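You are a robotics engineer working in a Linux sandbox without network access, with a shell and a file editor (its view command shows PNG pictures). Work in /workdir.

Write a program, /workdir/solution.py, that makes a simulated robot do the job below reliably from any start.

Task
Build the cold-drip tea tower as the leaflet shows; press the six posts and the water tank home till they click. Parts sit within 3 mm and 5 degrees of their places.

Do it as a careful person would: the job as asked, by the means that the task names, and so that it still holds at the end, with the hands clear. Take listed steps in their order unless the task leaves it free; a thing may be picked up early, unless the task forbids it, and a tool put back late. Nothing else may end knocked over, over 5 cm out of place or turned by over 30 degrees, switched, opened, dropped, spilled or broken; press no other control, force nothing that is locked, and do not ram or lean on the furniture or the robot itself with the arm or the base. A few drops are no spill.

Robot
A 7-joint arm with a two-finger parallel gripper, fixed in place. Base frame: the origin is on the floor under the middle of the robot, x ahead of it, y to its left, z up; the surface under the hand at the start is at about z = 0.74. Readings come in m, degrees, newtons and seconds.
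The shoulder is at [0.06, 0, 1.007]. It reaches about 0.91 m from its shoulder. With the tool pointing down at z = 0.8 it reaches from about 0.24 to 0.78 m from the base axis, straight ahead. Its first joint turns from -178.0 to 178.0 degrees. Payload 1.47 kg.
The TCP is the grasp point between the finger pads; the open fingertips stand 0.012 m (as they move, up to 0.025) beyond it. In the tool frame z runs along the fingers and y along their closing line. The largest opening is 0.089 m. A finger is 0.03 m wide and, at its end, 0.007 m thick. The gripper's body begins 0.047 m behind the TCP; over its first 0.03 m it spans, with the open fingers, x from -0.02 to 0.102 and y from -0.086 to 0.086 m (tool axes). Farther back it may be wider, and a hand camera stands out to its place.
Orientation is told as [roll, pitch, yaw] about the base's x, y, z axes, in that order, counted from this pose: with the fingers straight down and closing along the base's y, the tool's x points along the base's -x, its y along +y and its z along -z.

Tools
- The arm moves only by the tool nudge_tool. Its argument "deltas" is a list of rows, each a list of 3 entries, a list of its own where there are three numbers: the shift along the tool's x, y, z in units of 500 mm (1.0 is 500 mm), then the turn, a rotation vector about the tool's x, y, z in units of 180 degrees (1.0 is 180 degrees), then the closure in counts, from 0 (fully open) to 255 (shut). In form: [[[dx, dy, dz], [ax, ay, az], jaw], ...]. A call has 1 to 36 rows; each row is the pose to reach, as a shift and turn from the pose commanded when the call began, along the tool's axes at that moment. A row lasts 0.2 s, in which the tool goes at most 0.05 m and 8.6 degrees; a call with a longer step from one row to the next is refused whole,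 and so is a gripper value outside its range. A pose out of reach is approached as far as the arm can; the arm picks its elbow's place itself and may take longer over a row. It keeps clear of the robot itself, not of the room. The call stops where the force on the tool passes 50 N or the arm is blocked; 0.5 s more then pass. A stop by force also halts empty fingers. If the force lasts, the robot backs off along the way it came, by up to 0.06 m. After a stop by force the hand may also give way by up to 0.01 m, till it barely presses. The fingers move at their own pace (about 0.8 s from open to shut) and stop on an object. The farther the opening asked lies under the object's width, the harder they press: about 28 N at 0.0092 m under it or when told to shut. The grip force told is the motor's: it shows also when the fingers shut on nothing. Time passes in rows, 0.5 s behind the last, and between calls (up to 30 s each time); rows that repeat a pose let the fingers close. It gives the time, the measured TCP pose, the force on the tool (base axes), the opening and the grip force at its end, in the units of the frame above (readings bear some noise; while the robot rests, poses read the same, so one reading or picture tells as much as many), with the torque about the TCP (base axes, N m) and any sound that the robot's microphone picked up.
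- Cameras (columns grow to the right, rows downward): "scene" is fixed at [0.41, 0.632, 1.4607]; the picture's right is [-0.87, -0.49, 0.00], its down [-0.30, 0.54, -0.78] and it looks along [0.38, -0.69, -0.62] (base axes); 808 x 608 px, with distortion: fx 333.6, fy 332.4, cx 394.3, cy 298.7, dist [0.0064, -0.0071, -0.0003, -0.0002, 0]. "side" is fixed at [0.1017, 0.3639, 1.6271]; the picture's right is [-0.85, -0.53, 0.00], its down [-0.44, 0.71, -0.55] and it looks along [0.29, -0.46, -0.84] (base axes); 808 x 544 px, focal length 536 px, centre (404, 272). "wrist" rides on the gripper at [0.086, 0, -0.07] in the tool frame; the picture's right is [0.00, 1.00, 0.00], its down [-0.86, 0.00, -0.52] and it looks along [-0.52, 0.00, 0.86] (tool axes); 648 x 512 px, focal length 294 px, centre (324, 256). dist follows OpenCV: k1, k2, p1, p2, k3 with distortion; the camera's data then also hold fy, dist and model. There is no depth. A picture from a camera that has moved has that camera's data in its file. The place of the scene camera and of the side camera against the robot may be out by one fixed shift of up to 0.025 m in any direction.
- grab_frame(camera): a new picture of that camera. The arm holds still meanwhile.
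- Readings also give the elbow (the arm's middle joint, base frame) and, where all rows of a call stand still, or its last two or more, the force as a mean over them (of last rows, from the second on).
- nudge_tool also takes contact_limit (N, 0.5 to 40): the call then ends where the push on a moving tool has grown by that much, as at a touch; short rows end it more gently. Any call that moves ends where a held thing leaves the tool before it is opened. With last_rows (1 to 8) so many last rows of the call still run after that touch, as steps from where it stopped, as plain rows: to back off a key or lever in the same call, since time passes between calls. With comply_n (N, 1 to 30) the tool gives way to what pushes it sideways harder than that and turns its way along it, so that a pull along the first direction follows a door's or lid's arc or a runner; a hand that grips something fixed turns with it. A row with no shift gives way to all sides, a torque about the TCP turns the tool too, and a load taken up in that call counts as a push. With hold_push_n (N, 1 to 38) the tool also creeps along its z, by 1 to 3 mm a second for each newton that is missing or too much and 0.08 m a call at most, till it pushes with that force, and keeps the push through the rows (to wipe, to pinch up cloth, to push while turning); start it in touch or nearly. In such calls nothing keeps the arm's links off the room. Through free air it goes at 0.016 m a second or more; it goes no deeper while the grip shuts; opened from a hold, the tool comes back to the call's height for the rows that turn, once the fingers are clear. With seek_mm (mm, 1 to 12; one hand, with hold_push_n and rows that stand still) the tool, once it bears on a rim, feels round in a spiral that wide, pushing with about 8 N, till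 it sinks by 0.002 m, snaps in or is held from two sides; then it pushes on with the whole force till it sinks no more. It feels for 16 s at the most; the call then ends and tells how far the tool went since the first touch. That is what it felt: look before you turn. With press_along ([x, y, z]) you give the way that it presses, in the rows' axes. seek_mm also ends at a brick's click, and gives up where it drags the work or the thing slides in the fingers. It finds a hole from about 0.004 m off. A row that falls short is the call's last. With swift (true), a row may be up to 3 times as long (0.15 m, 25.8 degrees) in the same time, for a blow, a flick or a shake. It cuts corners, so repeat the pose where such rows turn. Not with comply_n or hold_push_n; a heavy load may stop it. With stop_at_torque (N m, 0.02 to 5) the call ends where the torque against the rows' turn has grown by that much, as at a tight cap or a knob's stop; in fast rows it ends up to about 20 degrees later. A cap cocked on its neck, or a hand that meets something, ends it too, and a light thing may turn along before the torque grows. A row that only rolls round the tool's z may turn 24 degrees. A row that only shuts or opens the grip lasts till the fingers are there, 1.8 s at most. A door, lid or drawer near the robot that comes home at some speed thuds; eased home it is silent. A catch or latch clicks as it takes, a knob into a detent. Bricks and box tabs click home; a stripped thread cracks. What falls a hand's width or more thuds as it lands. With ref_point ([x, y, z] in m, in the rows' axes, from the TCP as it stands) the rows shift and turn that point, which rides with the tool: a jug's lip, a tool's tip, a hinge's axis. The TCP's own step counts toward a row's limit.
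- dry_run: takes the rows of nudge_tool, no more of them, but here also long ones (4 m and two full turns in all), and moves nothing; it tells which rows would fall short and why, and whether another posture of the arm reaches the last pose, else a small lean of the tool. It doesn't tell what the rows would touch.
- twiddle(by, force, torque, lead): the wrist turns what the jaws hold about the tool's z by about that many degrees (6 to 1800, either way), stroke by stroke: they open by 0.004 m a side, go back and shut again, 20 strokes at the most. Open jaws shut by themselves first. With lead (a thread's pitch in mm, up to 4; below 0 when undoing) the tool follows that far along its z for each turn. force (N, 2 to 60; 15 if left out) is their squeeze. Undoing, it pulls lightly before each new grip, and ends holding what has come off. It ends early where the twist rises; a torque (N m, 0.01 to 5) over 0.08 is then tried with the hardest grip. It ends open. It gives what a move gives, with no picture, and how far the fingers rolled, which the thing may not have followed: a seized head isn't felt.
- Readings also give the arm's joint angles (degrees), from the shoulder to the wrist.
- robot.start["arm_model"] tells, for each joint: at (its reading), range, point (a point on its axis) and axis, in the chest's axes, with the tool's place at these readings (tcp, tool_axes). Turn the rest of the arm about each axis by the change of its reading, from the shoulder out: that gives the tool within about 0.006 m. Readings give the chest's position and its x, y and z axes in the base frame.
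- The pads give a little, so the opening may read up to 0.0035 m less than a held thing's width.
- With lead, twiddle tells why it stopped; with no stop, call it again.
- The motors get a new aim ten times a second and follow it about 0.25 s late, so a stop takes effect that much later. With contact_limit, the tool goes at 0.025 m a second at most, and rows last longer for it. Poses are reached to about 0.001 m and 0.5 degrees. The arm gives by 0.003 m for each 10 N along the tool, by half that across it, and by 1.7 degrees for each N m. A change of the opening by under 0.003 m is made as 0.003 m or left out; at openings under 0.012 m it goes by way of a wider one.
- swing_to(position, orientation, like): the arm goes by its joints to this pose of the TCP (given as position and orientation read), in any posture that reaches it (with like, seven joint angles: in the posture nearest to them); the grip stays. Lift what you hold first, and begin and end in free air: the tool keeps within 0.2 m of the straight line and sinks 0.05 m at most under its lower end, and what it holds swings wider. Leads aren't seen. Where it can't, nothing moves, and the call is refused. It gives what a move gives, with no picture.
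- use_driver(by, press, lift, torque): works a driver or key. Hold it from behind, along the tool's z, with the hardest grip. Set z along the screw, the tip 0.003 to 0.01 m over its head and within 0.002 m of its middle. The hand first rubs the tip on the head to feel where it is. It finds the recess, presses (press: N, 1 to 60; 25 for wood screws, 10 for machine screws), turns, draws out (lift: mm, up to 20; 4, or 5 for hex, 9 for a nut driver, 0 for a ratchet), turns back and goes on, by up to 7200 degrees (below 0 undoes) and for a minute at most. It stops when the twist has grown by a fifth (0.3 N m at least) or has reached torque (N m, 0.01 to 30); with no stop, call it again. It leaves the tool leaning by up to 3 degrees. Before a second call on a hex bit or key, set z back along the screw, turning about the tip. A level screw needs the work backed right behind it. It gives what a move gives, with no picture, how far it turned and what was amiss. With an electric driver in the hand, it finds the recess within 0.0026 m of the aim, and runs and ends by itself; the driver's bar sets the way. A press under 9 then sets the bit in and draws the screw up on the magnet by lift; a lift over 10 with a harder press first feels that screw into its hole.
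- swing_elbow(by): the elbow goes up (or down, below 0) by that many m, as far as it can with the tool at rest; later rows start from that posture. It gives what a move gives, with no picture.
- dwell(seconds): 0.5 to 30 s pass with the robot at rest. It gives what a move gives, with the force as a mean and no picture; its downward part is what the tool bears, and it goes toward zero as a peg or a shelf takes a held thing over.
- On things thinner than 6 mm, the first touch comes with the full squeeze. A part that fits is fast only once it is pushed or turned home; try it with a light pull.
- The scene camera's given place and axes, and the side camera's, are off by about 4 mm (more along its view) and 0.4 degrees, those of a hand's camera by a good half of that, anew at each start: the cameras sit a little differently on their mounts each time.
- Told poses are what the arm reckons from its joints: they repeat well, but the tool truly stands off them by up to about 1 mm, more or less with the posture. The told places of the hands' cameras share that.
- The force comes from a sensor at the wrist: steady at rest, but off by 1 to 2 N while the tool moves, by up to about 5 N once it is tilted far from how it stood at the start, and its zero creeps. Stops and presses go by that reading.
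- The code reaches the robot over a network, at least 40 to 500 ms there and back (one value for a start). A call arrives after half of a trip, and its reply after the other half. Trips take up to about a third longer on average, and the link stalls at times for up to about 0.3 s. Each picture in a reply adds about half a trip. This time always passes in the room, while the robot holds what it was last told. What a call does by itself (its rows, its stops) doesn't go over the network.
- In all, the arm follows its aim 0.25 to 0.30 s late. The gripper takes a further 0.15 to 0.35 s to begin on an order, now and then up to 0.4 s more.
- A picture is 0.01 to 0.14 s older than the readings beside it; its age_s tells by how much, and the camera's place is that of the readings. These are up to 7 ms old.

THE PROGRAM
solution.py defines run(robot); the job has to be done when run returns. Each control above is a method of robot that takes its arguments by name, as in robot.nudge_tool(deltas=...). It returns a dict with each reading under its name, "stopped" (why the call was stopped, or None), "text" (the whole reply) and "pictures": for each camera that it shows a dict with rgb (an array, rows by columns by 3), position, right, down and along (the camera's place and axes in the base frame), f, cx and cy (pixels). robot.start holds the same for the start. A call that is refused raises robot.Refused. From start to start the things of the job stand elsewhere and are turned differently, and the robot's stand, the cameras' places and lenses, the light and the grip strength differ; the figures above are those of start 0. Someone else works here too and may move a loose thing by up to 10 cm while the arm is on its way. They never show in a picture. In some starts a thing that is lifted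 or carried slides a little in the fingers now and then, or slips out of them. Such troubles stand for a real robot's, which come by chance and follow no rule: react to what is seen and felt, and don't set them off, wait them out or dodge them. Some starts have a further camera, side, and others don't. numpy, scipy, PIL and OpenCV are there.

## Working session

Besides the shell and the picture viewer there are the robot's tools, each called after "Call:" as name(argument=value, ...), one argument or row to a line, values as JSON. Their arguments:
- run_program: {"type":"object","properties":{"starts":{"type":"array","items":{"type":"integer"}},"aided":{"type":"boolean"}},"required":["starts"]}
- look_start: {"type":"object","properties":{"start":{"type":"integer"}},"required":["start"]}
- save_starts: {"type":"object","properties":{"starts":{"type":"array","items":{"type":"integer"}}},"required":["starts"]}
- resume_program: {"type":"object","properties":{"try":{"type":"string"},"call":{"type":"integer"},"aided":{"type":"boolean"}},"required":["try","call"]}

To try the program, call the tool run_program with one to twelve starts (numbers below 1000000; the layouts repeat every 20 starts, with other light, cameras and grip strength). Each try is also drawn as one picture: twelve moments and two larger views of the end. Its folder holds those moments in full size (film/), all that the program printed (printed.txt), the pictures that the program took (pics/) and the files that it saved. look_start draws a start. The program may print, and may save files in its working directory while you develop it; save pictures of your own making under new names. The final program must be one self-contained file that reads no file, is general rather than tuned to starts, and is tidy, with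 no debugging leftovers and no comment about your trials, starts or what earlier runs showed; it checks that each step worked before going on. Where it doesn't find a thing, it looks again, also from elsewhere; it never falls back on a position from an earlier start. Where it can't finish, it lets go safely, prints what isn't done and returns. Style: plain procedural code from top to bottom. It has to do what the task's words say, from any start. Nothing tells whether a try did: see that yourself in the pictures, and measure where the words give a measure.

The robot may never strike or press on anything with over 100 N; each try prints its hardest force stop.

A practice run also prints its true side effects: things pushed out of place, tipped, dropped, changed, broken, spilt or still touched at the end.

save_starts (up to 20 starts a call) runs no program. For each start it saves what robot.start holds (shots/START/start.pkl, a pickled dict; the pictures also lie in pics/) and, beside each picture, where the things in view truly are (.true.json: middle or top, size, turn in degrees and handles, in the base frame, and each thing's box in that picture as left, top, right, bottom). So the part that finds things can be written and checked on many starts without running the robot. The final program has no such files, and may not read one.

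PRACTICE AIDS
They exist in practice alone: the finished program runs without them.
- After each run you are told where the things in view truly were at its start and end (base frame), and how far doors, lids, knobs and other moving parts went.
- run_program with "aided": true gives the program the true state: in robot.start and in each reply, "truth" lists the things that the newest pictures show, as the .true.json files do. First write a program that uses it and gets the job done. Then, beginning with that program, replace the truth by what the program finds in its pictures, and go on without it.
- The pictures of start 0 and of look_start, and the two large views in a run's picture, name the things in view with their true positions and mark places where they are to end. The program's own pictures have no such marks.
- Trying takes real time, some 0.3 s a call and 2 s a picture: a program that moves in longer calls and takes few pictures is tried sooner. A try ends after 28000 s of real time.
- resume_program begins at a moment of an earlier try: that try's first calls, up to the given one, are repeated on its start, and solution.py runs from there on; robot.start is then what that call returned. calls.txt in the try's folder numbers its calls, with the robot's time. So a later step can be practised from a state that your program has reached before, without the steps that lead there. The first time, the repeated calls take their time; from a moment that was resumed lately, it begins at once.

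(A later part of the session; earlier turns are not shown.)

View /workdir/v/m.png

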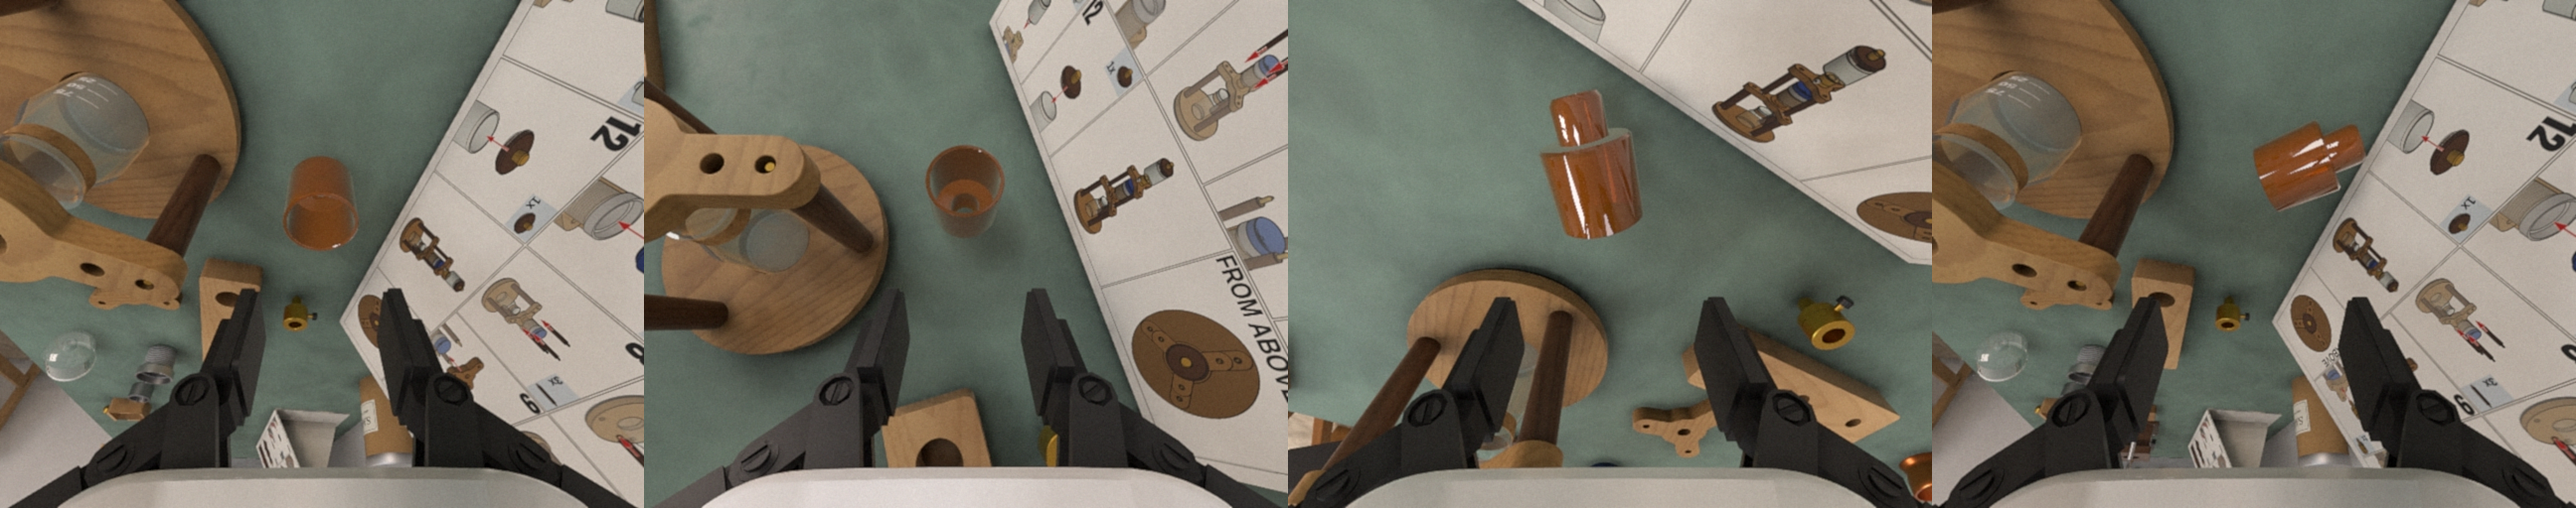

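```bash
cd /workdir; export OMP_NUM_THREADS=1 OPENBLAS_NUM_THREADS=1; python u27.py 022 023 024 028 2>&1 | cut -c1-170; grep -h "to axis" runs/028_start165/log.txt runs/028_start170/log.txt runs/028_start164/log.txt | paste - - - - - - - - - | cut -c1-400
```

```text
               carafe      thick post  large shelf amber glass infuser     dish        thin post   small shelf nozzle      tank        lid        
022_start121    1.0  0.0    0.3 -0.3    0.2 -1.5    0.0 -1.0    0.0 -1.0    0.0 -2.0    0.3 -1.0   -0.1 -1.8   -0.7 -2.2    0.0 -3.0    0.0 -4.0   | max 4.0
022_start122   -1.0  0.0    0.0 -0.3   -0.2 -1.2   -1.0 -1.0   -2.0 -1.0   -3.0 -1.0   -0.7 -1.0   -0.7 -1.7   -0.9 -2.0   -1.0 -3.0   -1.0 -3.0   | max 3.2
022_start123    0.0  0.0   -0.3  0.0    0.7  0.2    1.0  0.0    2.0  1.0    2.0  1.0    0.7  0.0    1.2 -0.8    1.0 -0.6    1.0  0.0    1.0  0.0   | max 2.2
022_start125    1.0  0.0   -0.3  0.3    0.0  0.7    1.0  1.0    2.0  1.0    2.0  0.0    0.3  0.7    1.2  0.4    1.4  1.1    2.0  1.0    2.0  2.0   | max 2.8
022_start127    1.0  0.0    0.0 -0.3    0.0  0.2    0.0  1.0    0.0  1.0   -1.0  2.0    0.0  0.7   -0.2  0.7   -0.4  0.8   -1.0  1.0   -1.0  2.0   | max 2.2
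022_start134    1.0  0.0    0.7  0.3    0.7 -0.2    1.0  0.0    2.0 -1.0    1.0 -1.0    0.7  0.3    1.2  0.8    2.0  0.7    2.0  1.0    2.0  2.0   | max 2.8
023_start135    0.0  1.0   -0.3  0.0   -0.4  0.7   -1.0  2.0    0.0  2.0    0.0  2.0   -0.7  0.7   -0.6  1.5   -0.8  1.3    0.0  1.0    0.0  1.0   | max 2.2
023_start137    1.0  0.0    0.0  0.0    0.2 -0.0    1.0  0.0    1.0  1.0    1.0  1.0    0.7  0.0    0.9 -0.4   -0.3 -0.3    0.0  0.0    0.0  0.0   | max 1.4
023_start138    0.0  0.0   -0.3  0.0    0.7  0.5    1.0  0.0    1.0  0.0    0.0 -1.0    0.7  0.0    1.2  0.8    0.8  0.0    1.0  0.0    0.0  0.0   | max 1.4
023_start139    0.0  1.0    0.3  0.0    0.7 -0.4    1.0 -1.0    0.0 -1.0   -1.0 -1.0    0.7 -0.3    0.5 -0.5   -0.4 -1.0    0.0 -1.0    0.0  0.0   | max 1.4
023_start141    1.0 -1.0    0.3 -0.3    1.2 -0.5    1.0 -2.0    1.0 -2.0    1.0 -2.0    0.7 -1.0    0.9 -0.8    0.6 -1.9    1.0 -2.0    0.0 -2.0   | max 2.2
023_start142    0.0 -1.0    0.0 -0.3   -0.2 -1.2    1.0 -2.0    0.0 -1.0    0.0 -1.0    0.3 -0.7    0.3 -0.7    0.1 -1.0    0.0 -2.0    1.0 -1.0   | max 2.2
024_start144    0.0  0.0    0.0  0.0    0.5  1.0    1.0  0.0    1.0  0.0    0.0  0.0    0.3  0.3    1.0  0.6    1.3  1.1    1.0  2.0    1.0  1.0   | max 2.2
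024_start159    1.0  0.0    0.3  0.0    0.7 -0.4    0.0  0.0    0.0  0.0    0.0  0.0    0.7 -0.3    0.5 -0.5    1.4 -1.8    1.0 -2.0    1.0 -1.0   | max 2.3
028_start160    0.0 -1.0   -0.7 -0.3   -0.0  0.9    0.0  0.0    0.0  0.0    0.0  0.0   -0.3  0.3    0.2 -0.3   -0.6 -0.0    0.0  1.0    0.0  0.0   | max 1.0
028_start164    0.0 -1.0   -0.3 -0.7   -0.5 -1.0   -2.0 -1.0   -1.0 -1.0   -1.0 -1.0   -1.0 -1.0   -1.0 -1.4    0.1 -2.0    0.0 -2.0   -1.0 -1.0   | max 2.2
028_start165   -1.0  0.0   -0.3  0.3    0.3  0.8    1.0  2.0    1.0  1.0    0.0  2.0    0.3  1.0   -0.1  1.8    1.4  1.0    1.0  2.0    1.0  2.0   | max 2.2
028_start170    1.0  0.0   -0.3 -0.7    0.2 -0.8    1.0  0.0    1.0  0.0    1.0  0.0    0.7 -0.3    0.9 -0.4    1.3 -1.9    1.0 -2.0    0.0 -1.0   | max 2.3
028_start173    1.0  0.0   -0.3  0.3    0.3  0.6    0.0  0.0    0.0  0.0    0.0  0.0    0.7  0.0    1.4  0.2    2.3  0.2    2.0  0.0    1.0  0.0   | max 2.3
028_start178    1.0  0.0    0.3  0.0   -0.3 -0.5    0.0  0.0    0.0  0.0    0.0  0.0   -0.3 -0.3   -0.8 -1.2   -1.4 -1.3   -1.0 -1.0   -1.0  0.0   | max 1.9
rms             0.9         0.5         0.9         1.4         1.4         1.6         0.8         1.3         1.7         1.9         1.9       
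>3                0           0           0           0           0           1           0           0           0           1           2        20
 664  to axis fit 0.68 [-0. -0.  0.]	 937  to axis fit 0.63 [-0.1  0.1  0. ]	1017  to axis fit 0.61 [-0.  -0.8  0. ]	1080  to axis fit 0.81 [-0.4  0.2 -0. ]	1148  to axis fit 0.81 [-0.5 -0.1 -0. ]	1484  to axis fit 0.67 [-0.2 -0.2 -0. ]	1566  to axis fit 0.69 [ 0.2 -0.6  0. ]	1725  to axis fit 0.84 [-0.7 -0.4 -0. ]	 675  to axis fit 0.64 [-0.  0.  0.]
 950  to axis fit 0.69 [0. 0. 0.]	1124  to axis fit 0.70 [-0.3  0.7 -0. ]	1187  to axis fit 0.80 [-0.7  0.2  0. ]	1250  to axis fit 0.74 [-0.4  0.3  0. ]	1621  to axis fit 0.65 [-0.8  0.1  0. ]	1767  to axis fit 0.00 [0. 0. 0.]	1909  to axis fit 0.85 [-0.6  0.5  0. ]	 586  to axis fit 0.66 [-0.1  0.   0. ]	 889  to axis fit 0.73 [-0.1 -0.1  0. ]
 953  to axis fit 0.83 [ 0.5  0.3 -0. ]	1013  to axis fit 0.59 [ 0.7  0.5 -0. ]	1078  to axis fit 0.83 [-0.2 -0.1  0. ]	1410  to axis fit 0.72 [ 0.6  0.6 -0. ]	1509  to axis fit 0.00 [0. 0. 0.]	1671  to axis fit 0.84 [-0.3  0.8  0. ]			
```

```bash
cd /workdir; sed -n '/== large shelf/,$p' runs/028_start165/log.txt | grep -v "carried\|swung\|#\|inspect\|plan\|took" | cut -c1-170 | head -150
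```

```text
 899 == large shelf (call 321)
 913   approach [20  6  0] False off [-0.2 -0.3 -1. ] 0.5 F [0.1, -0.6, -0.2]
 929  grip v66 fits [8.5 8.5 6.2 4.9 3.9] change [0.  0.2 0.2] [0.  0.1 0. ] ERR [0.7 1.5 0.3] tilt 0/0
 929  tower v66 True fits 0.69 0.76 change [ 0.5 -1.3] -0.13 ERR [0.1 0.9 0.2] tilt 0/0
 931   approach [20.2] False off [ 0.3 -0.8 20.6] 0.3 F [-0.2, -0.6, -1.0]
 937  grip v67 fits [8.7 8.7 7.6 4.1 5. ] change [-0.1 -0.   0.1] [0. 0. 0.] ERR [0.7 1.  0.5] tilt 0/0
 937  tower v67 True fits 0.72 0.79 change [-0.2 -0.1] 0.08 ERR [-0.1  0.8  0.2] tilt 0/0
 937  to axis fit 0.63 [-0.1  0.1  0. ]
 946   approach [14.2 11.2  5.6] False off [0.3 0.  5.4] 0.3 F [0.0, -0.7, -1.2]
 951   approach [ 4.6 -2.  -7. ] True off [ 0.3 -0.1 -0.5] 0.1 F [-0.3, -0.8, 0.5]
 954  tower v68 True fits 0.71 0.78 change [0.1 0.4] -0.14 ERR [0.1 1.2 0.2] tilt 0/0
 954  seat True True fits 0.78 0.78 [-0.5 -0.3 -0.6  0.2  0.1  0.2] ERR [ 0.2  1.  -0.3] tilt 0/0
 954 == amber glass (call 363)
 987   approach [20  6  0] False off [-0.7  1.4 -0.5] 0.3 F [-1.5, -1.1, 1.9]
1008  grip v72 fits [3.2 6.6 4.6 4.5 3.8] change [-2.   0.1 -0.7] [-0.   4.2 -0. ] ERR [-0.4  1.3  1.4] tilt 4/6
1008  tower v72 True fits 0.70 0.70 change [0.2 2. ] 0.82 ERR [0.2 3.2 0.2] tilt 0/0
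1011   approach [29.2] False off [ 0.   0.4 28.9] 0.3 F [0.3, -2.9, -0.9]
1017  grip v73 fits [5.6 4.5 5.7 2.9 3.7] change [-0.4  0.1  0.2] [0.  0.1 0. ] ERR [-0.4  2.1  1.8] tilt 0/2
1017  tower v73 True fits 0.70 0.73 change [-0.7 -1.2] -0.60 ERR [-0.5  2.   0.2] tilt 0/0
1017  to axis fit 0.61 [-0.  -0.8  0. ]
1026   approach [23.2 20.2 10.1] False off [0.4 0.  9.2] 0.5 F [0.1, -2.9, -1.0]
1030   approach [ 9.1 -2.  -7. ] True off [-0.2  0.5  1.4] 0.4 F [0.2, -3.1, 0.0]
1034  tower v74 True fits 0.62 0.81 change [ 0.3 -0.8] -0.17 ERR [-0.1  1.2  0.2] tilt 0/0
1035  seat True True fits 0.61 0.63 [ 0.  -0.3 -0.6 -0.1 -0.5  0. ] ERR [ 0.1 -0.   0. ] tilt 0/0
1035 == infuser (call 420)
1056   approach [20  6  0] False off [-0.1 -0.3 -0.1] 0.1 F [-0.1, -1.0, -0.7]
1072  grip v78 fits [7.2 7.2 5.1 4.1 3.6] change [-0.   0.2  0.5] [ 0.1 -0.1 -0. ] ERR [-0.1  1.3  0.1] tilt 0/0
1072  tower v78 True fits 0.81 0.64 change [0.4 0.5] 0.10 ERR [0.3 1.7 0.2] tilt 0/0
1074   approach [42.4] False off [-0.2 -0.5 42.6] 0.2 F [0.1, -0.9, -0.7]
1080  grip v79 fits [7.5 7.5 5.1 4.6 4.4] change [ 0. -0.  0.] [ 0.1 -0.  -0. ] ERR [-0.4  1.3  0.2] tilt 1/1
1080  tower v79 True fits 0.80 0.67 change [-0.2  0.1] -0.00 ERR [0.1 1.7 0.2] tilt 0/0
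1080  to axis fit 0.81 [-0.4  0.2 -0. ]
1088   approach [36.4 33.4 16.7] False off [-0.   0.8 16.8] 0.2 F [0.1, -1.2, -1.0]
1095   approach [15.7 -2.  -7. ] True off [ 0.3 -0.3 -1. ] 0.2 F [-0.1, -0.9, 0.5]
1099  tower v80 True fits 0.80 0.71 change [ 1.6 -0.3] 0.01 ERR [1.7 1.5 0.2] tilt 0/0
1100  seat True True fits 0.78 0.78 [ 0.8 -0.3 -0.6 -0.   0.  -0. ] ERR [-0.1  0.8  0.1] tilt 0/0
1100 == dish (call 467)
1121   approach [20  6  0] False off [ 0.3 -0.5 -0.5] 0.0 F [0.0, -1.1, -0.6]
1142  grip v84 fits [7.8 7.8 5.8 5.8 4.5] change [0.1 0.1 0.2] [-0. -0. -0.] ERR [-0.5  1.2  0.2] tilt 0/0
1142  tower v84 True fits 0.77 0.73 change [-1.3  0.6] -0.01 ERR [0.4 2.1 0.2] tilt 0/0
1144   approach [14.3] False off [-0.4 -0.1 14.4] 0.5 F [0.0, -1.3, -1.1]
1148  grip v85 fits [7.7 7.7 5.5 6.8 5.9] change [ 0.1  0.1 -0.1] [-0. -0. -0.] ERR [-0.1  1.3 -0.2] tilt 0/0
1148  tower v85 True fits 0.77 0.73 change [-0.2 -0.3] -0.01 ERR [0.2 1.8 0.2] tilt 0/0
1148  to axis fit 0.81 [-0.5 -0.1 -0. ]
1156   approach [8.3 5.3 2.6] False off [0.5 0.  2.8] 0.2 F [0.1, -1.2, -1.1]
1162   approach [ 1.6 -2.  -7. ] True off [ 0.3 -0.1 -0.3] 0.2 F [-0.2, -1.2, -0.1]
1166  tower v86 True fits 0.82 0.71 change [-0.2 -0. ] -0.00 ERR [-0.   1.8  0.2] tilt 0/0
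1167  seat True True fits 0.83 0.83 [ 0.3 -0.1 -0.9  0.1  0.   0. ] ERR [-0.4  1.  -0.5] tilt 0/0
1167 == thin post (call 516)
1207   approach [20  6  0] False off [0.  0.4 0.3] 0.2 F [0.0, -0.9, -0.9]
1218  grip v90 fits [7.5 7.5 6.5 6.7 5.3] change [0.1 0.1 0.4] [ 0.1  0.  -0. ] ERR [0.5 0.9 1.2] tilt 0/0
1219  tower v90 True fits 0.71 0.82 change [ 0.7 -0.8] 0.04 ERR [0.6 1.  0.2] tilt 0/0
1221   approach [17.6] False off [ 0.2  0.3 18. ] 0.4 F [0.2, -0.7, -0.9]
1226  grip v91 fits [7.4 7.4 7.5 6.2 5.7] change [ 0.  -0.1  0. ] [ 0.1  0.  -0. ] ERR [0.6 1.  1.1] tilt 0/0
1226  tower v91 True fits 0.72 0.80 change [ 0.1 -0.1] -0.00 ERR [0.8 0.9 0.2] tilt 0/0
1234   approach [11.6  8.6  4.3] False off [-0.2 -0.2  3.5] 0.2 F [0.1, -0.7, -0.9]
1239   approach [ 3.3 -2.  -7. ] True off [0.5 0.  1. ] 0.2 F [-0.2, -0.8, -0.5]
1243   push 13.0 {} moved [ 0.9 -0.2 -0.4] F [-3.9, -1.9, 12.8] 
1246   push 20 {} moved [-0.4  0.3 -2.5] F [-7.0, -3.0, 18.2] 
1249   push 2 {} moved [-0.6  0.2 -0.3] F [-1.4, -1.0, 1.6] 
1253  tower v92 True fits 0.66 0.83 change [0.  0.4] -0.15 ERR [0.8 1.4 0.2] tilt 0/0
1253  seat True True fits 0.67 0.65 [ 0.6  0.3 -0.8 -0.   0.4  0. ] ERR [ 0.8 -0.3  0.4] tilt 0/0
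1253 == thin post (call 563)
1292   approach [20  6  0] False off [ 0.2 -0.5 -0.3] 0.1 F [0.4, -0.7, -0.5]
1318  grip v96 fits [8.  8.  8.3 7.1 6. ] change [-0.   0.5  0.2] [-0.1 -0.   0. ] ERR [-0.5  2.1  0.5] tilt 0/0
1318  tower v96 True fits 0.73 0.81 change [-0.6  0.2] -0.11 ERR [0.2 1.6 0.2] tilt 0/0
1320   approach [17.6] False off [-0.3  0.2 17.3] 0.1 F [0.6, -1.4, -0.7]
1324  grip v97 fits [7.6 7.6 6.5 6.8 6.8] change [-0.1  0.1  0. ] [-0. -0.  0.] ERR [-0.3  1.6  1.3] tilt 0/0
1324  tower v97 True fits 0.74 0.81 change [0.2 0. ] 0.01 ERR [0.4 1.6 0.2] tilt 0/0
1332   approach [11.6  8.6  4.3] True off [ 0.1 -0.5  8.6] 0.1 F [0.6, -1.4, -0.8]
1336   push 10 {} moved [ 1.   0.2 -8.2] F [-2.8, -0.1, 10.2] 
1341   push 13.0 {} moved [ 0.5  0.3 -0.2] F [-2.4, -0.6, 11.9] 
1345   push 20 {} moved [-0.2  0.  -0.9] F [-7.3, 1.1, 19.7] 
1350   push 2 {} moved [-0.9 -0.1  0.2] F [0.9, -0.4, 2.0] 
1355  tower v98 True fits 0.70 0.78 change [-0.3 -0.5] 0.20 ERR [0.1 1.1 0.2] tilt 0/0
1355  seat True True fits 0.66 0.66 [ 0.4  0.3 -0.3 -0.  -0.1 -0. ] ERR [-0.8  1.7  1. ] tilt 0/0
1355 == thin post (call 612)
1383   approach [20  6  0] False off [-0.1  0.   0.4] 0.2 F [0.2, -1.0, -0.8]
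1404  grip v102 fits [7.4 7.4 7.3 7.5 7. ] change [-0.1  0.6 -0. ] [-0.1 -0.   0. ] ERR [-0.7  1.4  1.3] tilt 0/0
1404  tower v102 True fits 0.74 0.82 change [0.1 0.9] 0.10 ERR [0.2 2.  0.2] tilt 0/0
1406   approach [17.6] False off [-0.6 -0.1 17.7] 0.2 F [0.2, -0.9, -1.0]
1411  grip v103 fits [7.9 7.9 6.6 5.4 5.4] change [-0.   0.1  0. ] [-0.1  0.   0. ] ERR [-0.3  0.9  1.1] tilt 1/1
1411  tower v103 True fits 0.74 0.81 change [-0.1 -0. ] -0.00 ERR [0.1 2.  0.2] tilt 0/0
1422   approach [11.6  8.6  4.3] True off [ 0.5 -0.6 10.1] 0.4 F [0.2, -1.3, -0.8]
1426   push 10 {} moved [ 1.  -0.2 -9.6] F [-2.0, -1.7, 10.3] 
1430   push 13.0 {} moved [ 0.5 -0.1 -0.2] F [-1.9, -2.3, 13.0] 
1433   push 20 {} moved [ 0.1 -0.2 -0.7] F [-5.7, -3.4, 19.8] 
1436   push 2 {} moved [-1.6  0.3  0. ] F [0.1, -2.6, 3.0] 
1442  tower v104 True fits 0.72 0.78 change [-0.1 -0.1] 0.08 ERR [0.  1.9 0.2] tilt 0/0
1442  seat True True fits 0.61 0.60 [ 0.3 -0.8 -0.4 -0.4 -0.1  0. ] ERR [-0.6  2.3  0.8] tilt 0/0
1442 == small shelf (call 667)
1460   approach [20  6  0] False off [ 0.7 -0.2  0.3] 0.2 F [-0.1, -1.2, -0.8]
1478  grip v108 fits [8.8 8.8 4.6 4.  5. ] change [-0.2  0.2  0.3] [-0.   0.2 -0. ] ERR [-0.2  1.3  0.7] tilt 0/0
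1478  tower v108 True fits 0.72 0.76 change [0.2 0.2] -0.16 ERR [0.2 2.1 0.2] tilt 0/0
1480   approach [20.2] False off [ 0.2 -0.4 20.2] 0.4 F [0.0, -1.4, -1.2]
1484  grip v109 fits [8.9 8.9 8.2 6.2 5.1] change [-0. -0.  0.] [-0. -0. -0.] ERR [-0.2  1.6  0.2] tilt 0/0
1484  tower v109 True fits 0.73 0.72 change [-0.5  0.1] 0.34 ERR [-0.2  2.2  0.2] tilt 0/0
1484  to axis fit 0.67 [-0.2 -0.2 -0. ]
1494   approach [14.2 11.2  5.6] False off [-0.2 -0.3  5.4] 0.1 F [0.2, -1.6, -1.0]
1502   approach [ 4.6 -2.  -7. ] True off [ 0.3  0.2 -0.5] 0.1 F [-0.2, -1.5, -0.3]
1507  tower v110 True fits 0.75 0.82 change [-0.1 -0. ] -0.40 ERR [-0.3  2.2  0.2] tilt 0/0
1507  seat True True fits 0.82 0.82 [-0.4  0.5 -0.1 -0.1 -0.3  0.4] ERR [-0.4  2.   0.5] tilt 0/0
1507 == nozzle (call 713)
1539   approach [20  6  0] False off [-0.3  0.1  0.6] 0.6 F [-0.1, -1.4, -0.8]
1558  grip v114 fits [6.3 6.3 6.1 5.4 5. ] change [0.  0.2 0.7] [ 0.   0.  -0.5] ERR [ 0.1  0.7 -0.3] tilt 0/0
1558  tower v114 True fits 0.72 0.87 change [0.2 0.1] 0.41 ERR [-0.1  2.3  0.2] tilt 0/0
1560   approach [28.2] False off [-0.1  0.2 27.8] 0.1 F [-0.2, -1.5, -1.8]
1566  grip v115 fits [6.1 6.1 5.8 6.3 5.3] change [0.  0.1 0.1] [ 0.   0.  -0.1] ERR [-0.2 -0.1  0. ] tilt 0/0
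1566  tower v115 True fits 0.71 0.83 change [ 0.1 -0.1] 0.03 ERR [0.  2.2 0.2] tilt 0/0
1566  to axis fit 0.69 [ 0.2 -0.6  0. ]
1574   approach [22.2 19.2  9.6] False off [-0.1 -0.5  9.5] 0.2 F [-0.2, -1.4, -2.0]
1581   approach [ 8.6 -2.  -7. ] True off [-0.1  0.4 -0.9] 0.3 F [-0.5, -1.3, -0.1]
1586  tower v116 True fits 0.71 0.86 change [-0.1  0. ] -0.05 ERR [-0.1  2.2  0.2] tilt 0/0
1586  seat True True fits 0.57 0.63 [ 0.2 -0.1 -1.4 -0.2  0.3  0.3] ERR [-0.2  0.4 -0.6] tilt 0/0
1586 == tank (call 765)
1611   approach [20  6  0] False off [0.5 0.3 0.8] 0.2 F [0.7, -2.6, -0.7]
1625    REFUSED swing_to it found no way there; nothing moved [ -50.   30.   -2.  105. -106.  -44.    5.] [-29.  25.  -1. 105. -83.  -2. -22.] [ 690. -260.  940.]
1638  grip v120 fits [4.3 4.3 3.8 3.6 3.9] change [-0.   0.2  0.1] [ 0.1  0.5 -0.1] ERR [ 0.3  1.7 -0. ] tilt 1/1
1638  tower v120 True fits 0.70 0.72 change [1.2 0.9] -0.28 ERR [1.1 3.1 0.2] tilt 0/0
1641   approach [19.2] False off [-0.3 -0.9 18.9] 0.2 F [0.0, -0.5, -1.6]
1647  grip v121 fits [4.8 4.8 3.5 3.6 2.8] change [ 0.2 -0.1  0.1] [ 0.1  0.5 -0.1] ERR [0.2 0.6 0.1] tilt 1/0
1648  tower v121 True fits 0.70 0.63 change [ 0.1 -0.5] 0.01 ERR [1.2 2.5 0.2] tilt 0/0
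1656   approach [13.2 10.2  5.1] False off [-0.7  0.3  5.1] 0.2 F [0.1, -0.4, -1.6]
1665   approach [ 4.1 -2.  -7. ] True off [0.2 0.5 0.5] 0.2 F [0.1, -0.4, 0.0]
1670   push 19.5 {} moved [ 0.1 -0.3 -1.6] F [-3.8, -2.9, 18.3] 
1674   push 2 {} moved [0.1 0.1 0.2] F [-0.2, -0.7, 1.7] 
1679  tower v122 True fits 0.68 0.44 change [ 0.4 -0.2] -0.16 ERR [1.6 2.3 0.2] tilt 0/0
1679  seat True True fits 0.53 0.34 [-0.9  0.2 -0.1 -0.1 -0.2 -0. ] ERR [0.6 1.3 0.5] tilt 0/0
1679 == lid (call 823)
1698   approach [20  6  0] False off [ 0.1 -0.   0.2] 0.3 F [-0.2, -1.2, -0.8]
1717  grip v126 fits [7.  7.  4.3 3.8 4.1] change [0.2 0.2 0.2] [ 0.  0. -0.] ERR [-0.5  0.7 -0.4] tilt 0/0
1717  tower v126 True fits 0.66 0.54 change [-0.4  0.5] 0.32 ERR [1.2 2.8 0.2] tilt 0/0
1720   approach [14.1] False off [ 0.2 -0.2 14.5] 0.4 F [-0.3, -1.1, -0.9]
1725  grip v127 fits [7.1 7.3 4.4 4.  4.3] change [ 0.1  0.1 -0.2] [ 0.  0. -0.] ERR [-0.7  1.   0.2] tilt 1/1
1725  tower v127 True fits 0.64 0.55 change [-0.  -0.2] 0.07 ERR [1.2 2.6 0.2] tilt 0/0
1725  to axis fit 0.84 [-0.7 -0.4 -0. ]
1732   approach [8.1 5.1 2.5] False off [-0.1 -0.5  3.4] 0.4 F [-0.2, -1.2, -0.9]
1739   approach [ 1.5 -2.  -7. ] True off [ 0.3  0.5 -0. ] 0.5 F [-0.6, -1.7, -0.1]
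1744  tower v128 True fits 0.68 0.68 change [-0.   0.3] -0.08 ERR [1.2 2.9 0.2] tilt 0/0
1744  seat True True fits 0.74 0.74 [ 0.  -0.2  0.4  0.   0.3 -0. ] ERR [0.1 1.1 0.4] tilt 0/0
1745 PRINT The tower is built.
```

Call:
run_program(
  starts=[161,162,163,166,167,168],
  aided=true,
)

```text
start 161: the program ran to its end; ended at 1515 s after 899 calls; force stops 0; side effects: none; picture: runs/029_start161/film.png
truly, at the start (base frame, m): tower foot middle [0.38, 0.249, 0.751], turned 49.0 degrees; small carafe middle [0.282, 0.365, 0.779], turned 160.0 degrees; large oak shelf middle [0.406, 0.536, 0.747], turned 112.0 degrees; amber brewing glass middle [0.618, 0.407, 0.775], turned 47.0 degrees; steel infuser middle [0.693, -0.012, 0.763], turned -101.0 degrees; drip dish middle [0.583, -0.024, 0.748], turned -51.0 degrees; small oak shelf middle [0.582, 0.17, 0.747], turned -125.0 degrees; drip nozzle middle [0.537, 0.385, 0.761], turned 21.0 degrees; tank lid middle [0.487, 0.091, 0.753], turned 1.0 degrees; thick post middle [0.126, 0.541, 0.808], turned -43.0 degrees; thick post middle [0.164, 0.505, 0.808], turned -43.0 degrees; thick post middle [0.202, 0.47, 0.808], turned -43.0 degrees; thin post middle [0.087, 0.5, 0.8], turned -43.0 degrees; thin post middle [0.125, 0.465, 0.8], turned -43.0 degrees; thin post middle [0.163, 0.429, 0.8], turned -43.0 degrees; water tank middle [0.769, 0.069, 0.769], turned -171.0 degrees
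truly, at the end (base frame, m): tower foot middle [0.38, 0.249, 0.751], turned 49.0 degrees; small carafe middle [0.381, 0.249, 0.794], turned 135.0 degrees; large oak shelf middle [0.367, 0.261, 0.868], turned 49.0 degrees; amber brewing glass middle [0.381, 0.249, 0.888], turned 127.0 degrees; steel infuser middle [0.38, 0.249, 0.911], turned -52.0 degrees; drip dish middle [0.381, 0.249, 0.936], turned -47.0 degrees; small oak shelf middle [0.392, 0.253, 0.965], turned -71.0 degrees; drip nozzle middle [0.385, 0.246, 0.972], turned 50.0 degrees; tank lid middle [0.38, 0.25, 1.058], turned 5.0 degrees; thick post middle [0.329, 0.293, 0.812], turned -54.0 degrees; thick post middle [0.367, 0.182, 0.812], turned -9.0 degrees; thick post middle [0.445, 0.271, 0.812], turned -39.0 degrees; thin post middle [0.372, 0.204, 0.917], turned 126.0 degrees; thin post middle [0.346, 0.279, 0.917], turned -39.0 degrees; thin post middle [0.424, 0.264, 0.917], turned -160.0 degrees; water tank middle [0.381, 0.249, 1.016], turned 80.0 degrees
Trying again: the hand met something on its way to the small shelf.
The tower is built.
real time 1671

start 162: the program ran to its end; ended at 1493 s after 913 calls; force stops 0; side effects: none; picture: runs/029_start162/film.png
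truly, at the start (base frame, m): tower foot middle [0.472, -0.045, 0.751], turned 8.0 degrees; small carafe middle [0.287, 0.271, 0.779], turned 88.0 degrees; large oak shelf middle [0.555, 0.258, 0.747], turned -161.0 degrees; amber brewing glass middle [0.739, -0.332, 0.775], turned 64.0 degrees; steel infuser middle [0.482, -0.475, 0.763], turned -135.0 degrees; drip dish middle [0.376, -0.361, 0.748], turned 89.0 degrees; small oak shelf middle [0.441, -0.248, 0.747], turned 167.0 degrees; drip nozzle middle [0.662, -0.335, 0.761], turned 14.0 degrees; tank lid middle [0.302, -0.251, 0.753], turned -165.0 degrees; thick post middle [0.405, 0.302, 0.808], turned -90.0 degrees; thick post middle [0.405, 0.25, 0.808], turned -90.0 degrees; thick post middle [0.405, 0.198, 0.808], turned -90.0 degrees; thin post middle [0.349, 0.302, 0.8], turned -90.0 degrees; thin post middle [0.349, 0.25, 0.8], turned -90.0 degrees; thin post middle [0.349, 0.198, 0.8], turned -90.0 degrees; water tank middle [0.482, -0.276, 0.768], turned 64.0 degrees
truly, at the end (base frame, m): tower foot middle [0.472, -0.045, 0.751], turned 8.0 degrees; small carafe middle [0.473, -0.045, 0.794], turned -24.0 degrees; large oak shelf middle [0.459, -0.056, 0.868], turned 128.0 degrees; amber brewing glass middle [0.473, -0.046, 0.888], turned 163.0 degrees; steel infuser middle [0.472, -0.046, 0.911], turned -83.0 degrees; drip dish middle [0.472, -0.046, 0.936], turned 112.0 degrees; small oak shelf middle [0.464, -0.053, 0.965], turned 128.0 degrees; drip nozzle middle [0.474, -0.052, 0.972], turned 7.0 degrees; tank lid middle [0.473, -0.046, 1.058], turned -142.0 degrees; thick post middle [0.463, 0.022, 0.812], turned -97.0 degrees; thick post middle [0.535, -0.071, 0.812], turned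 -112.0 degrees; thick post middle [0.418, -0.087, 0.812], turned -157.0 degrees; thin post middle [0.436, -0.074, 0.917], turned 37.0 degrees; thin post middle [0.515, -0.063, 0.917], turned -157.0 degrees; thin post middle [0.466, 0.0, 0.917], turned -67.0 degrees; water tank middle [0.474, -0.046, 1.016], turned 42.0 degrees
The tower is built.
real time 1706

start 163: the program ran to its end; ended at 1600 s after 899 calls; force stops 0; side effects: none; picture: runs/029_start163/film.png
truly, at the start (base frame, m): tower foot middle [0.612, 0.033, 0.751], turned 95.0 degrees; small carafe middle [0.454, 0.167, 0.779], turned -86.0 degrees; large oak shelf middle [0.641, 0.371, 0.747], turned -141.0 degrees; amber brewing glass middle [0.695, -0.393, 0.775], turned -21.0 degrees; steel infuser middle [0.547, -0.281, 0.763], turned -90.0 degrees; drip dish middle [0.377, -0.299, 0.748], turned 80.0 degrees; small oak shelf middle [0.501, -0.141, 0.747], turned -9.0 degrees; drip nozzle middle [0.482, -0.367, 0.761], turned -27.0 degrees; tank lid middle [0.434, 0.014, 0.753], turned -153.0 degrees; thick post middle [0.446, 0.437, 0.808], turned -83.0 degrees; thick post middle [0.453, 0.385, 0.808], turned -83.0 degrees; thick post middle [0.46, 0.334, 0.808], turned -83.0 degrees; thin post middle [0.391, 0.43, 0.8], turned -83.0 degrees; thin post middle [0.397, 0.378, 0.8], turned -83.0 degrees; thin post middle [0.404, 0.327, 0.8], turned -83.0 degrees; water tank middle [0.506, -0.238, 0.77], turned -58.0 degrees
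truly, at the end (base frame, m): tower foot middle [0.613, 0.033, 0.751], turned 95.0 degrees; small carafe middle [0.612, 0.033, 0.794], turned -81.0 degrees; large oak shelf middle [0.623, 0.019, 0.868], turned -145.0 degrees; amber brewing glass middle [0.613, 0.034, 0.888], turned 59.0 degrees; steel infuser middle [0.613, 0.034, 0.911], turned -69.0 degrees; drip dish middle [0.613, 0.033, 0.936], turned 130.0 degrees; small oak shelf middle [0.617, 0.044, 0.965], turned -25.0 degrees; drip nozzle middle [0.618, 0.035, 0.972], turned 93.0 degrees; tank lid middle [0.613, 0.034, 1.058], turned -87.0 degrees; thick post middle [0.641, 0.095, 0.812], turned -123.0 degrees; thick post middle [0.652, -0.022, 0.812], turned -152.0 degrees; thick post middle [0.545, 0.027, 0.812], turned -167.0 degrees; thin post middle [0.567, 0.029, 0.917], turned -167.0 degrees; thin post middle [0.639, -0.005, 0.917], turned 178.0 degrees; thin post middle [0.632, 0.075, 0.917], turned -93.0 degrees; water tank middle [0.612, 0.034, 1.016], turned 63.0 degrees
Trying again: the fingers did not close on the large shelf.
The tower is built.
real time 1750

start 166: the program ran to its end; ended at 2439 s after 1532 calls; force stops 0; side effects: none; picture: runs/029_start166/film.png
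truly, at the start (base frame, m): tower foot middle [0.417, 0.422, 0.751], turned -53.0 degrees; small carafe middle [0.234, 0.328, 0.779], turned -58.0 degrees; large oak shelf middle [0.321, 0.663, 0.747], turned -127.0 degrees; amber brewing glass middle [0.423, 0.219, 0.775], turned 102.0 degrees; steel infuser middle [0.875, 0.228, 0.763], turned 44.0 degrees; drip dish middle [0.537, 0.086, 0.748], turned 105.0 degrees; small oak shelf middle [0.678, 0.07, 0.747], turned 135.0 degrees; drip nozzle middle [0.774, 0.348, 0.761], turned 39.0 degrees; tank lid middle [0.56, 0.252, 0.753], turned -123.0 degrees; thick post middle [0.119, 0.556, 0.808], turned -32.0 degrees; thick post middle [0.163, 0.529, 0.808], turned -32.0 degrees; thick post middle [0.207, 0.502, 0.808], turned -32.0 degrees; thin post middle [0.089, 0.509, 0.8], turned -32.0 degrees; thin post middle [0.134, 0.481, 0.8], turned -32.0 degrees; thin post middle [0.178, 0.454, 0.8], turned -32.0 degrees; water tank middle [0.629, 0.166, 0.769], turned 110.0 degrees
truly, at the end (base frame, m): tower foot middle [0.417, 0.423, 0.751], turned -53.0 degrees; small carafe middle [0.417, 0.422, 0.794], turned -95.0 degrees; large oak shelf middle [0.431, 0.432, 0.868], turned -53.0 degrees; amber brewing glass middle [0.418, 0.421, 0.888], turned 93.0 degrees; steel infuser middle [0.417, 0.422, 0.911], turned 135.0 degrees; drip dish middle [0.417, 0.422, 0.936], turned 113.0 degrees; small oak shelf middle [0.419, 0.41, 0.965], turned -172.0 degrees; drip nozzle middle [0.918, 0.458, 0.751], turned 9.0 degrees; tank lid middle [0.56, 0.252, 0.753], turned -123.0 degrees; thick post middle [0.355, 0.449, 0.812], turned -46.0 degrees; thick post middle [0.426, 0.355, 0.812], turned -1.0 degrees;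 thick post middle [0.471, 0.464, 0.812], turned -41.0 degrees; thin post middle [0.423, 0.376, 0.917], turned 156.0 degrees; thin post middle [0.375, 0.44, 0.917], turned -35.0 degrees; thin post middle [0.454, 0.45, 0.917], turned -133.0 degrees; water tank middle [0.629, 0.166, 0.769], turned 110.0 degrees
Trying again: the thin post slipped out of the fingers.
Trying again: the nozzle slipped out of the fingers.
Trying again: the nozzle is not in sight.
Trying again: the nozzle is not in sight.
Trying again: the nozzle is not in sight.
Trying again: the nozzle is not in sight.
Trying again: the nozzle is not in sight.
Trying again: there is no way to take the nozzle.
Trying again: there is no way to take the nozzle.
Stopping: the nozzle could not be put in.
Not built in: nozzle, tank, lid.
real time 2399

start 167: the program ran to its end; ended at 1657 s after 1053 calls; force stops 1, the hardest at 50 N; side effects: none; picture: runs/029_start167/film.png
truly, at the start (base frame, m): tower foot middle [0.525, -0.044, 0.751], turned -136.0 degrees; small carafe middle [0.346, 0.024, 0.779], turned 141.0 degrees; large oak shelf middle [0.552, 0.248, 0.747], turned 133.0 degrees; amber brewing glass middle [0.497, -0.391, 0.775], turned -81.0 degrees; steel infuser middle [0.414, -0.493, 0.763], turned 177.0 degrees; drip dish middle [0.354, -0.398, 0.748], turned -91.0 degrees; small oak shelf middle [0.446, -0.236, 0.747], turned -90.0 degrees; drip nozzle middle [0.662, -0.441, 0.761], turned -99.0 degrees; tank lid middle [0.267, -0.091, 0.753], turned -111.0 degrees; thick post middle [0.388, 0.284, 0.808], turned -107.0 degrees; thick post middle [0.373, 0.235, 0.808], turned -107.0 degrees; thick post middle [0.358, 0.185, 0.808], turned -107.0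 degrees; thin post middle [0.335, 0.301, 0.8], turned -107.0 degrees; thin post middle [0.32, 0.251, 0.8], turned -107.0 degrees; thin post middle [0.304, 0.201, 0.8], turned -107.0 degrees; water tank middle [0.345, -0.294, 0.769], turned 83.0 degrees
truly, at the end (base frame, m): tower foot middle [0.525, -0.044, 0.751], turned -136.0 degrees; small carafe middle [0.524, -0.044, 0.794], turned 94.0 degrees; large oak shelf middle [0.508, -0.048, 0.868], turned 103.0 degrees; amber brewing glass middle [0.525, -0.044, 0.888], turned -68.0 degrees; steel infuser middle [0.525, -0.043, 0.911], turned -155.0 degrees; drip dish middle [0.524, -0.043, 0.936], turned -62.0 degrees; small oak shelf middle [0.528, -0.033, 0.965], turned -17.0 degrees; drip nozzle middle [0.523, -0.051, 0.972], turned -16.0 degrees; tank lid middle [0.524, -0.045, 1.058], turned -169.0 degrees; thick post middle [0.572, -0.094, 0.812], turned -138.0 degrees; thick post middle [0.544, 0.021, 0.812], turned -108.0 degrees; thick post middle [0.459, -0.06, 0.812], turned -107.0 degrees; thin post middle [0.538, 0.0, 0.917], turned -109.0 degrees; thin post middle [0.556, -0.077, 0.917], turned 117.0 degrees; thin post middle [0.48, -0.054, 0.917], turned 43.0 degrees; water tank middle [0.524, -0.045, 1.016], turned 104.0 degrees
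Trying again: the thin post slipped out of the fingers.
Trying again: the thin post slipped out of the fingers.
Trying again: the thin post is not in sight.
Trying again: the lid slipped out of the fingers.
The tower is built.
real time 1911

start 168: the program ran to its end; ended at 1396 s after 870 calls; force stops 0; side effects: none; picture: runs/029_start168/film.png
truly, at the start (base frame, m): tower foot middle [0.515, 0.422, 0.751], turned -144.0 degrees; small carafe middle [0.038, 0.463, 0.779], turned -5.0 degrees; large oak shelf middle [0.26, 0.649, 0.747], turned 113.0 degrees; amber brewing glass middle [0.788, 0.055, 0.775], turned -134.0 degrees; steel infuser middle [0.46, 0.089, 0.763], turned -94.0 degrees; drip dish middle [0.711, 0.083, 0.748], turned -30.0 degrees; small oak shelf middle [0.565, 0.179, 0.747], turned 90.0 degrees; drip nozzle middle [0.741, 0.318, 0.761], turned 145.0 degrees; tank lid middle [0.32, 0.327, 0.753], turned 42.0 degrees; thick post middle [0.152, 0.57, 0.808], turned -44.0 degrees; thick post middle [0.189, 0.534, 0.808], turned -44.0 degrees; thick post middle [0.226, 0.498, 0.808], turned -44.0 degrees; thin post middle [0.113, 0.53, 0.8], turned -44.0 degrees; thin post middle [0.15, 0.494, 0.8], turned -44.0 degrees; thin post middle [0.187, 0.458, 0.8], turned -44.0 degrees; water tank middle [0.55, 0.113, 0.769], turned -136.0 degrees
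truly, at the end (base frame, m): tower foot middle [0.516, 0.422, 0.751], turned -144.0 degrees; small carafe middle [0.516, 0.422, 0.794], turned -43.0 degrees; large oak shelf middle [0.499, 0.42, 0.868], turned 96.0 degrees; amber brewing glass middle [0.517, 0.422, 0.888], turned -128.0 degrees; steel infuser middle [0.517, 0.421, 0.911], turned -43.0 degrees; drip dish middle [0.517, 0.421, 0.936], turned 6.0 degrees; small oak shelf middle [0.505, 0.42, 0.965], turned 96.0 degrees; drip nozzle middle [0.512, 0.426, 0.972], turned -142.0 degrees; tank lid middle [0.516, 0.422, 1.058], turned 123.0 degrees; thick post middle [0.543, 0.484, 0.812], turned -38.0 degrees; thick post middle [0.556, 0.367, 0.812], turned -128.0 degrees; thick post middle [0.448, 0.414, 0.812], turned -53.0 degrees; thin post middle [0.471, 0.417, 0.917], turned 7.0 degrees; thin post middle [0.544, 0.385, 0.917], turned -173.0 degrees; thin post middle [0.535, 0.464, 0.917], turned 82.0 degrees; water tank middle [0.516, 0.421, 1.016], turned -79.0 degrees
The tower is built.
real time 1588
```

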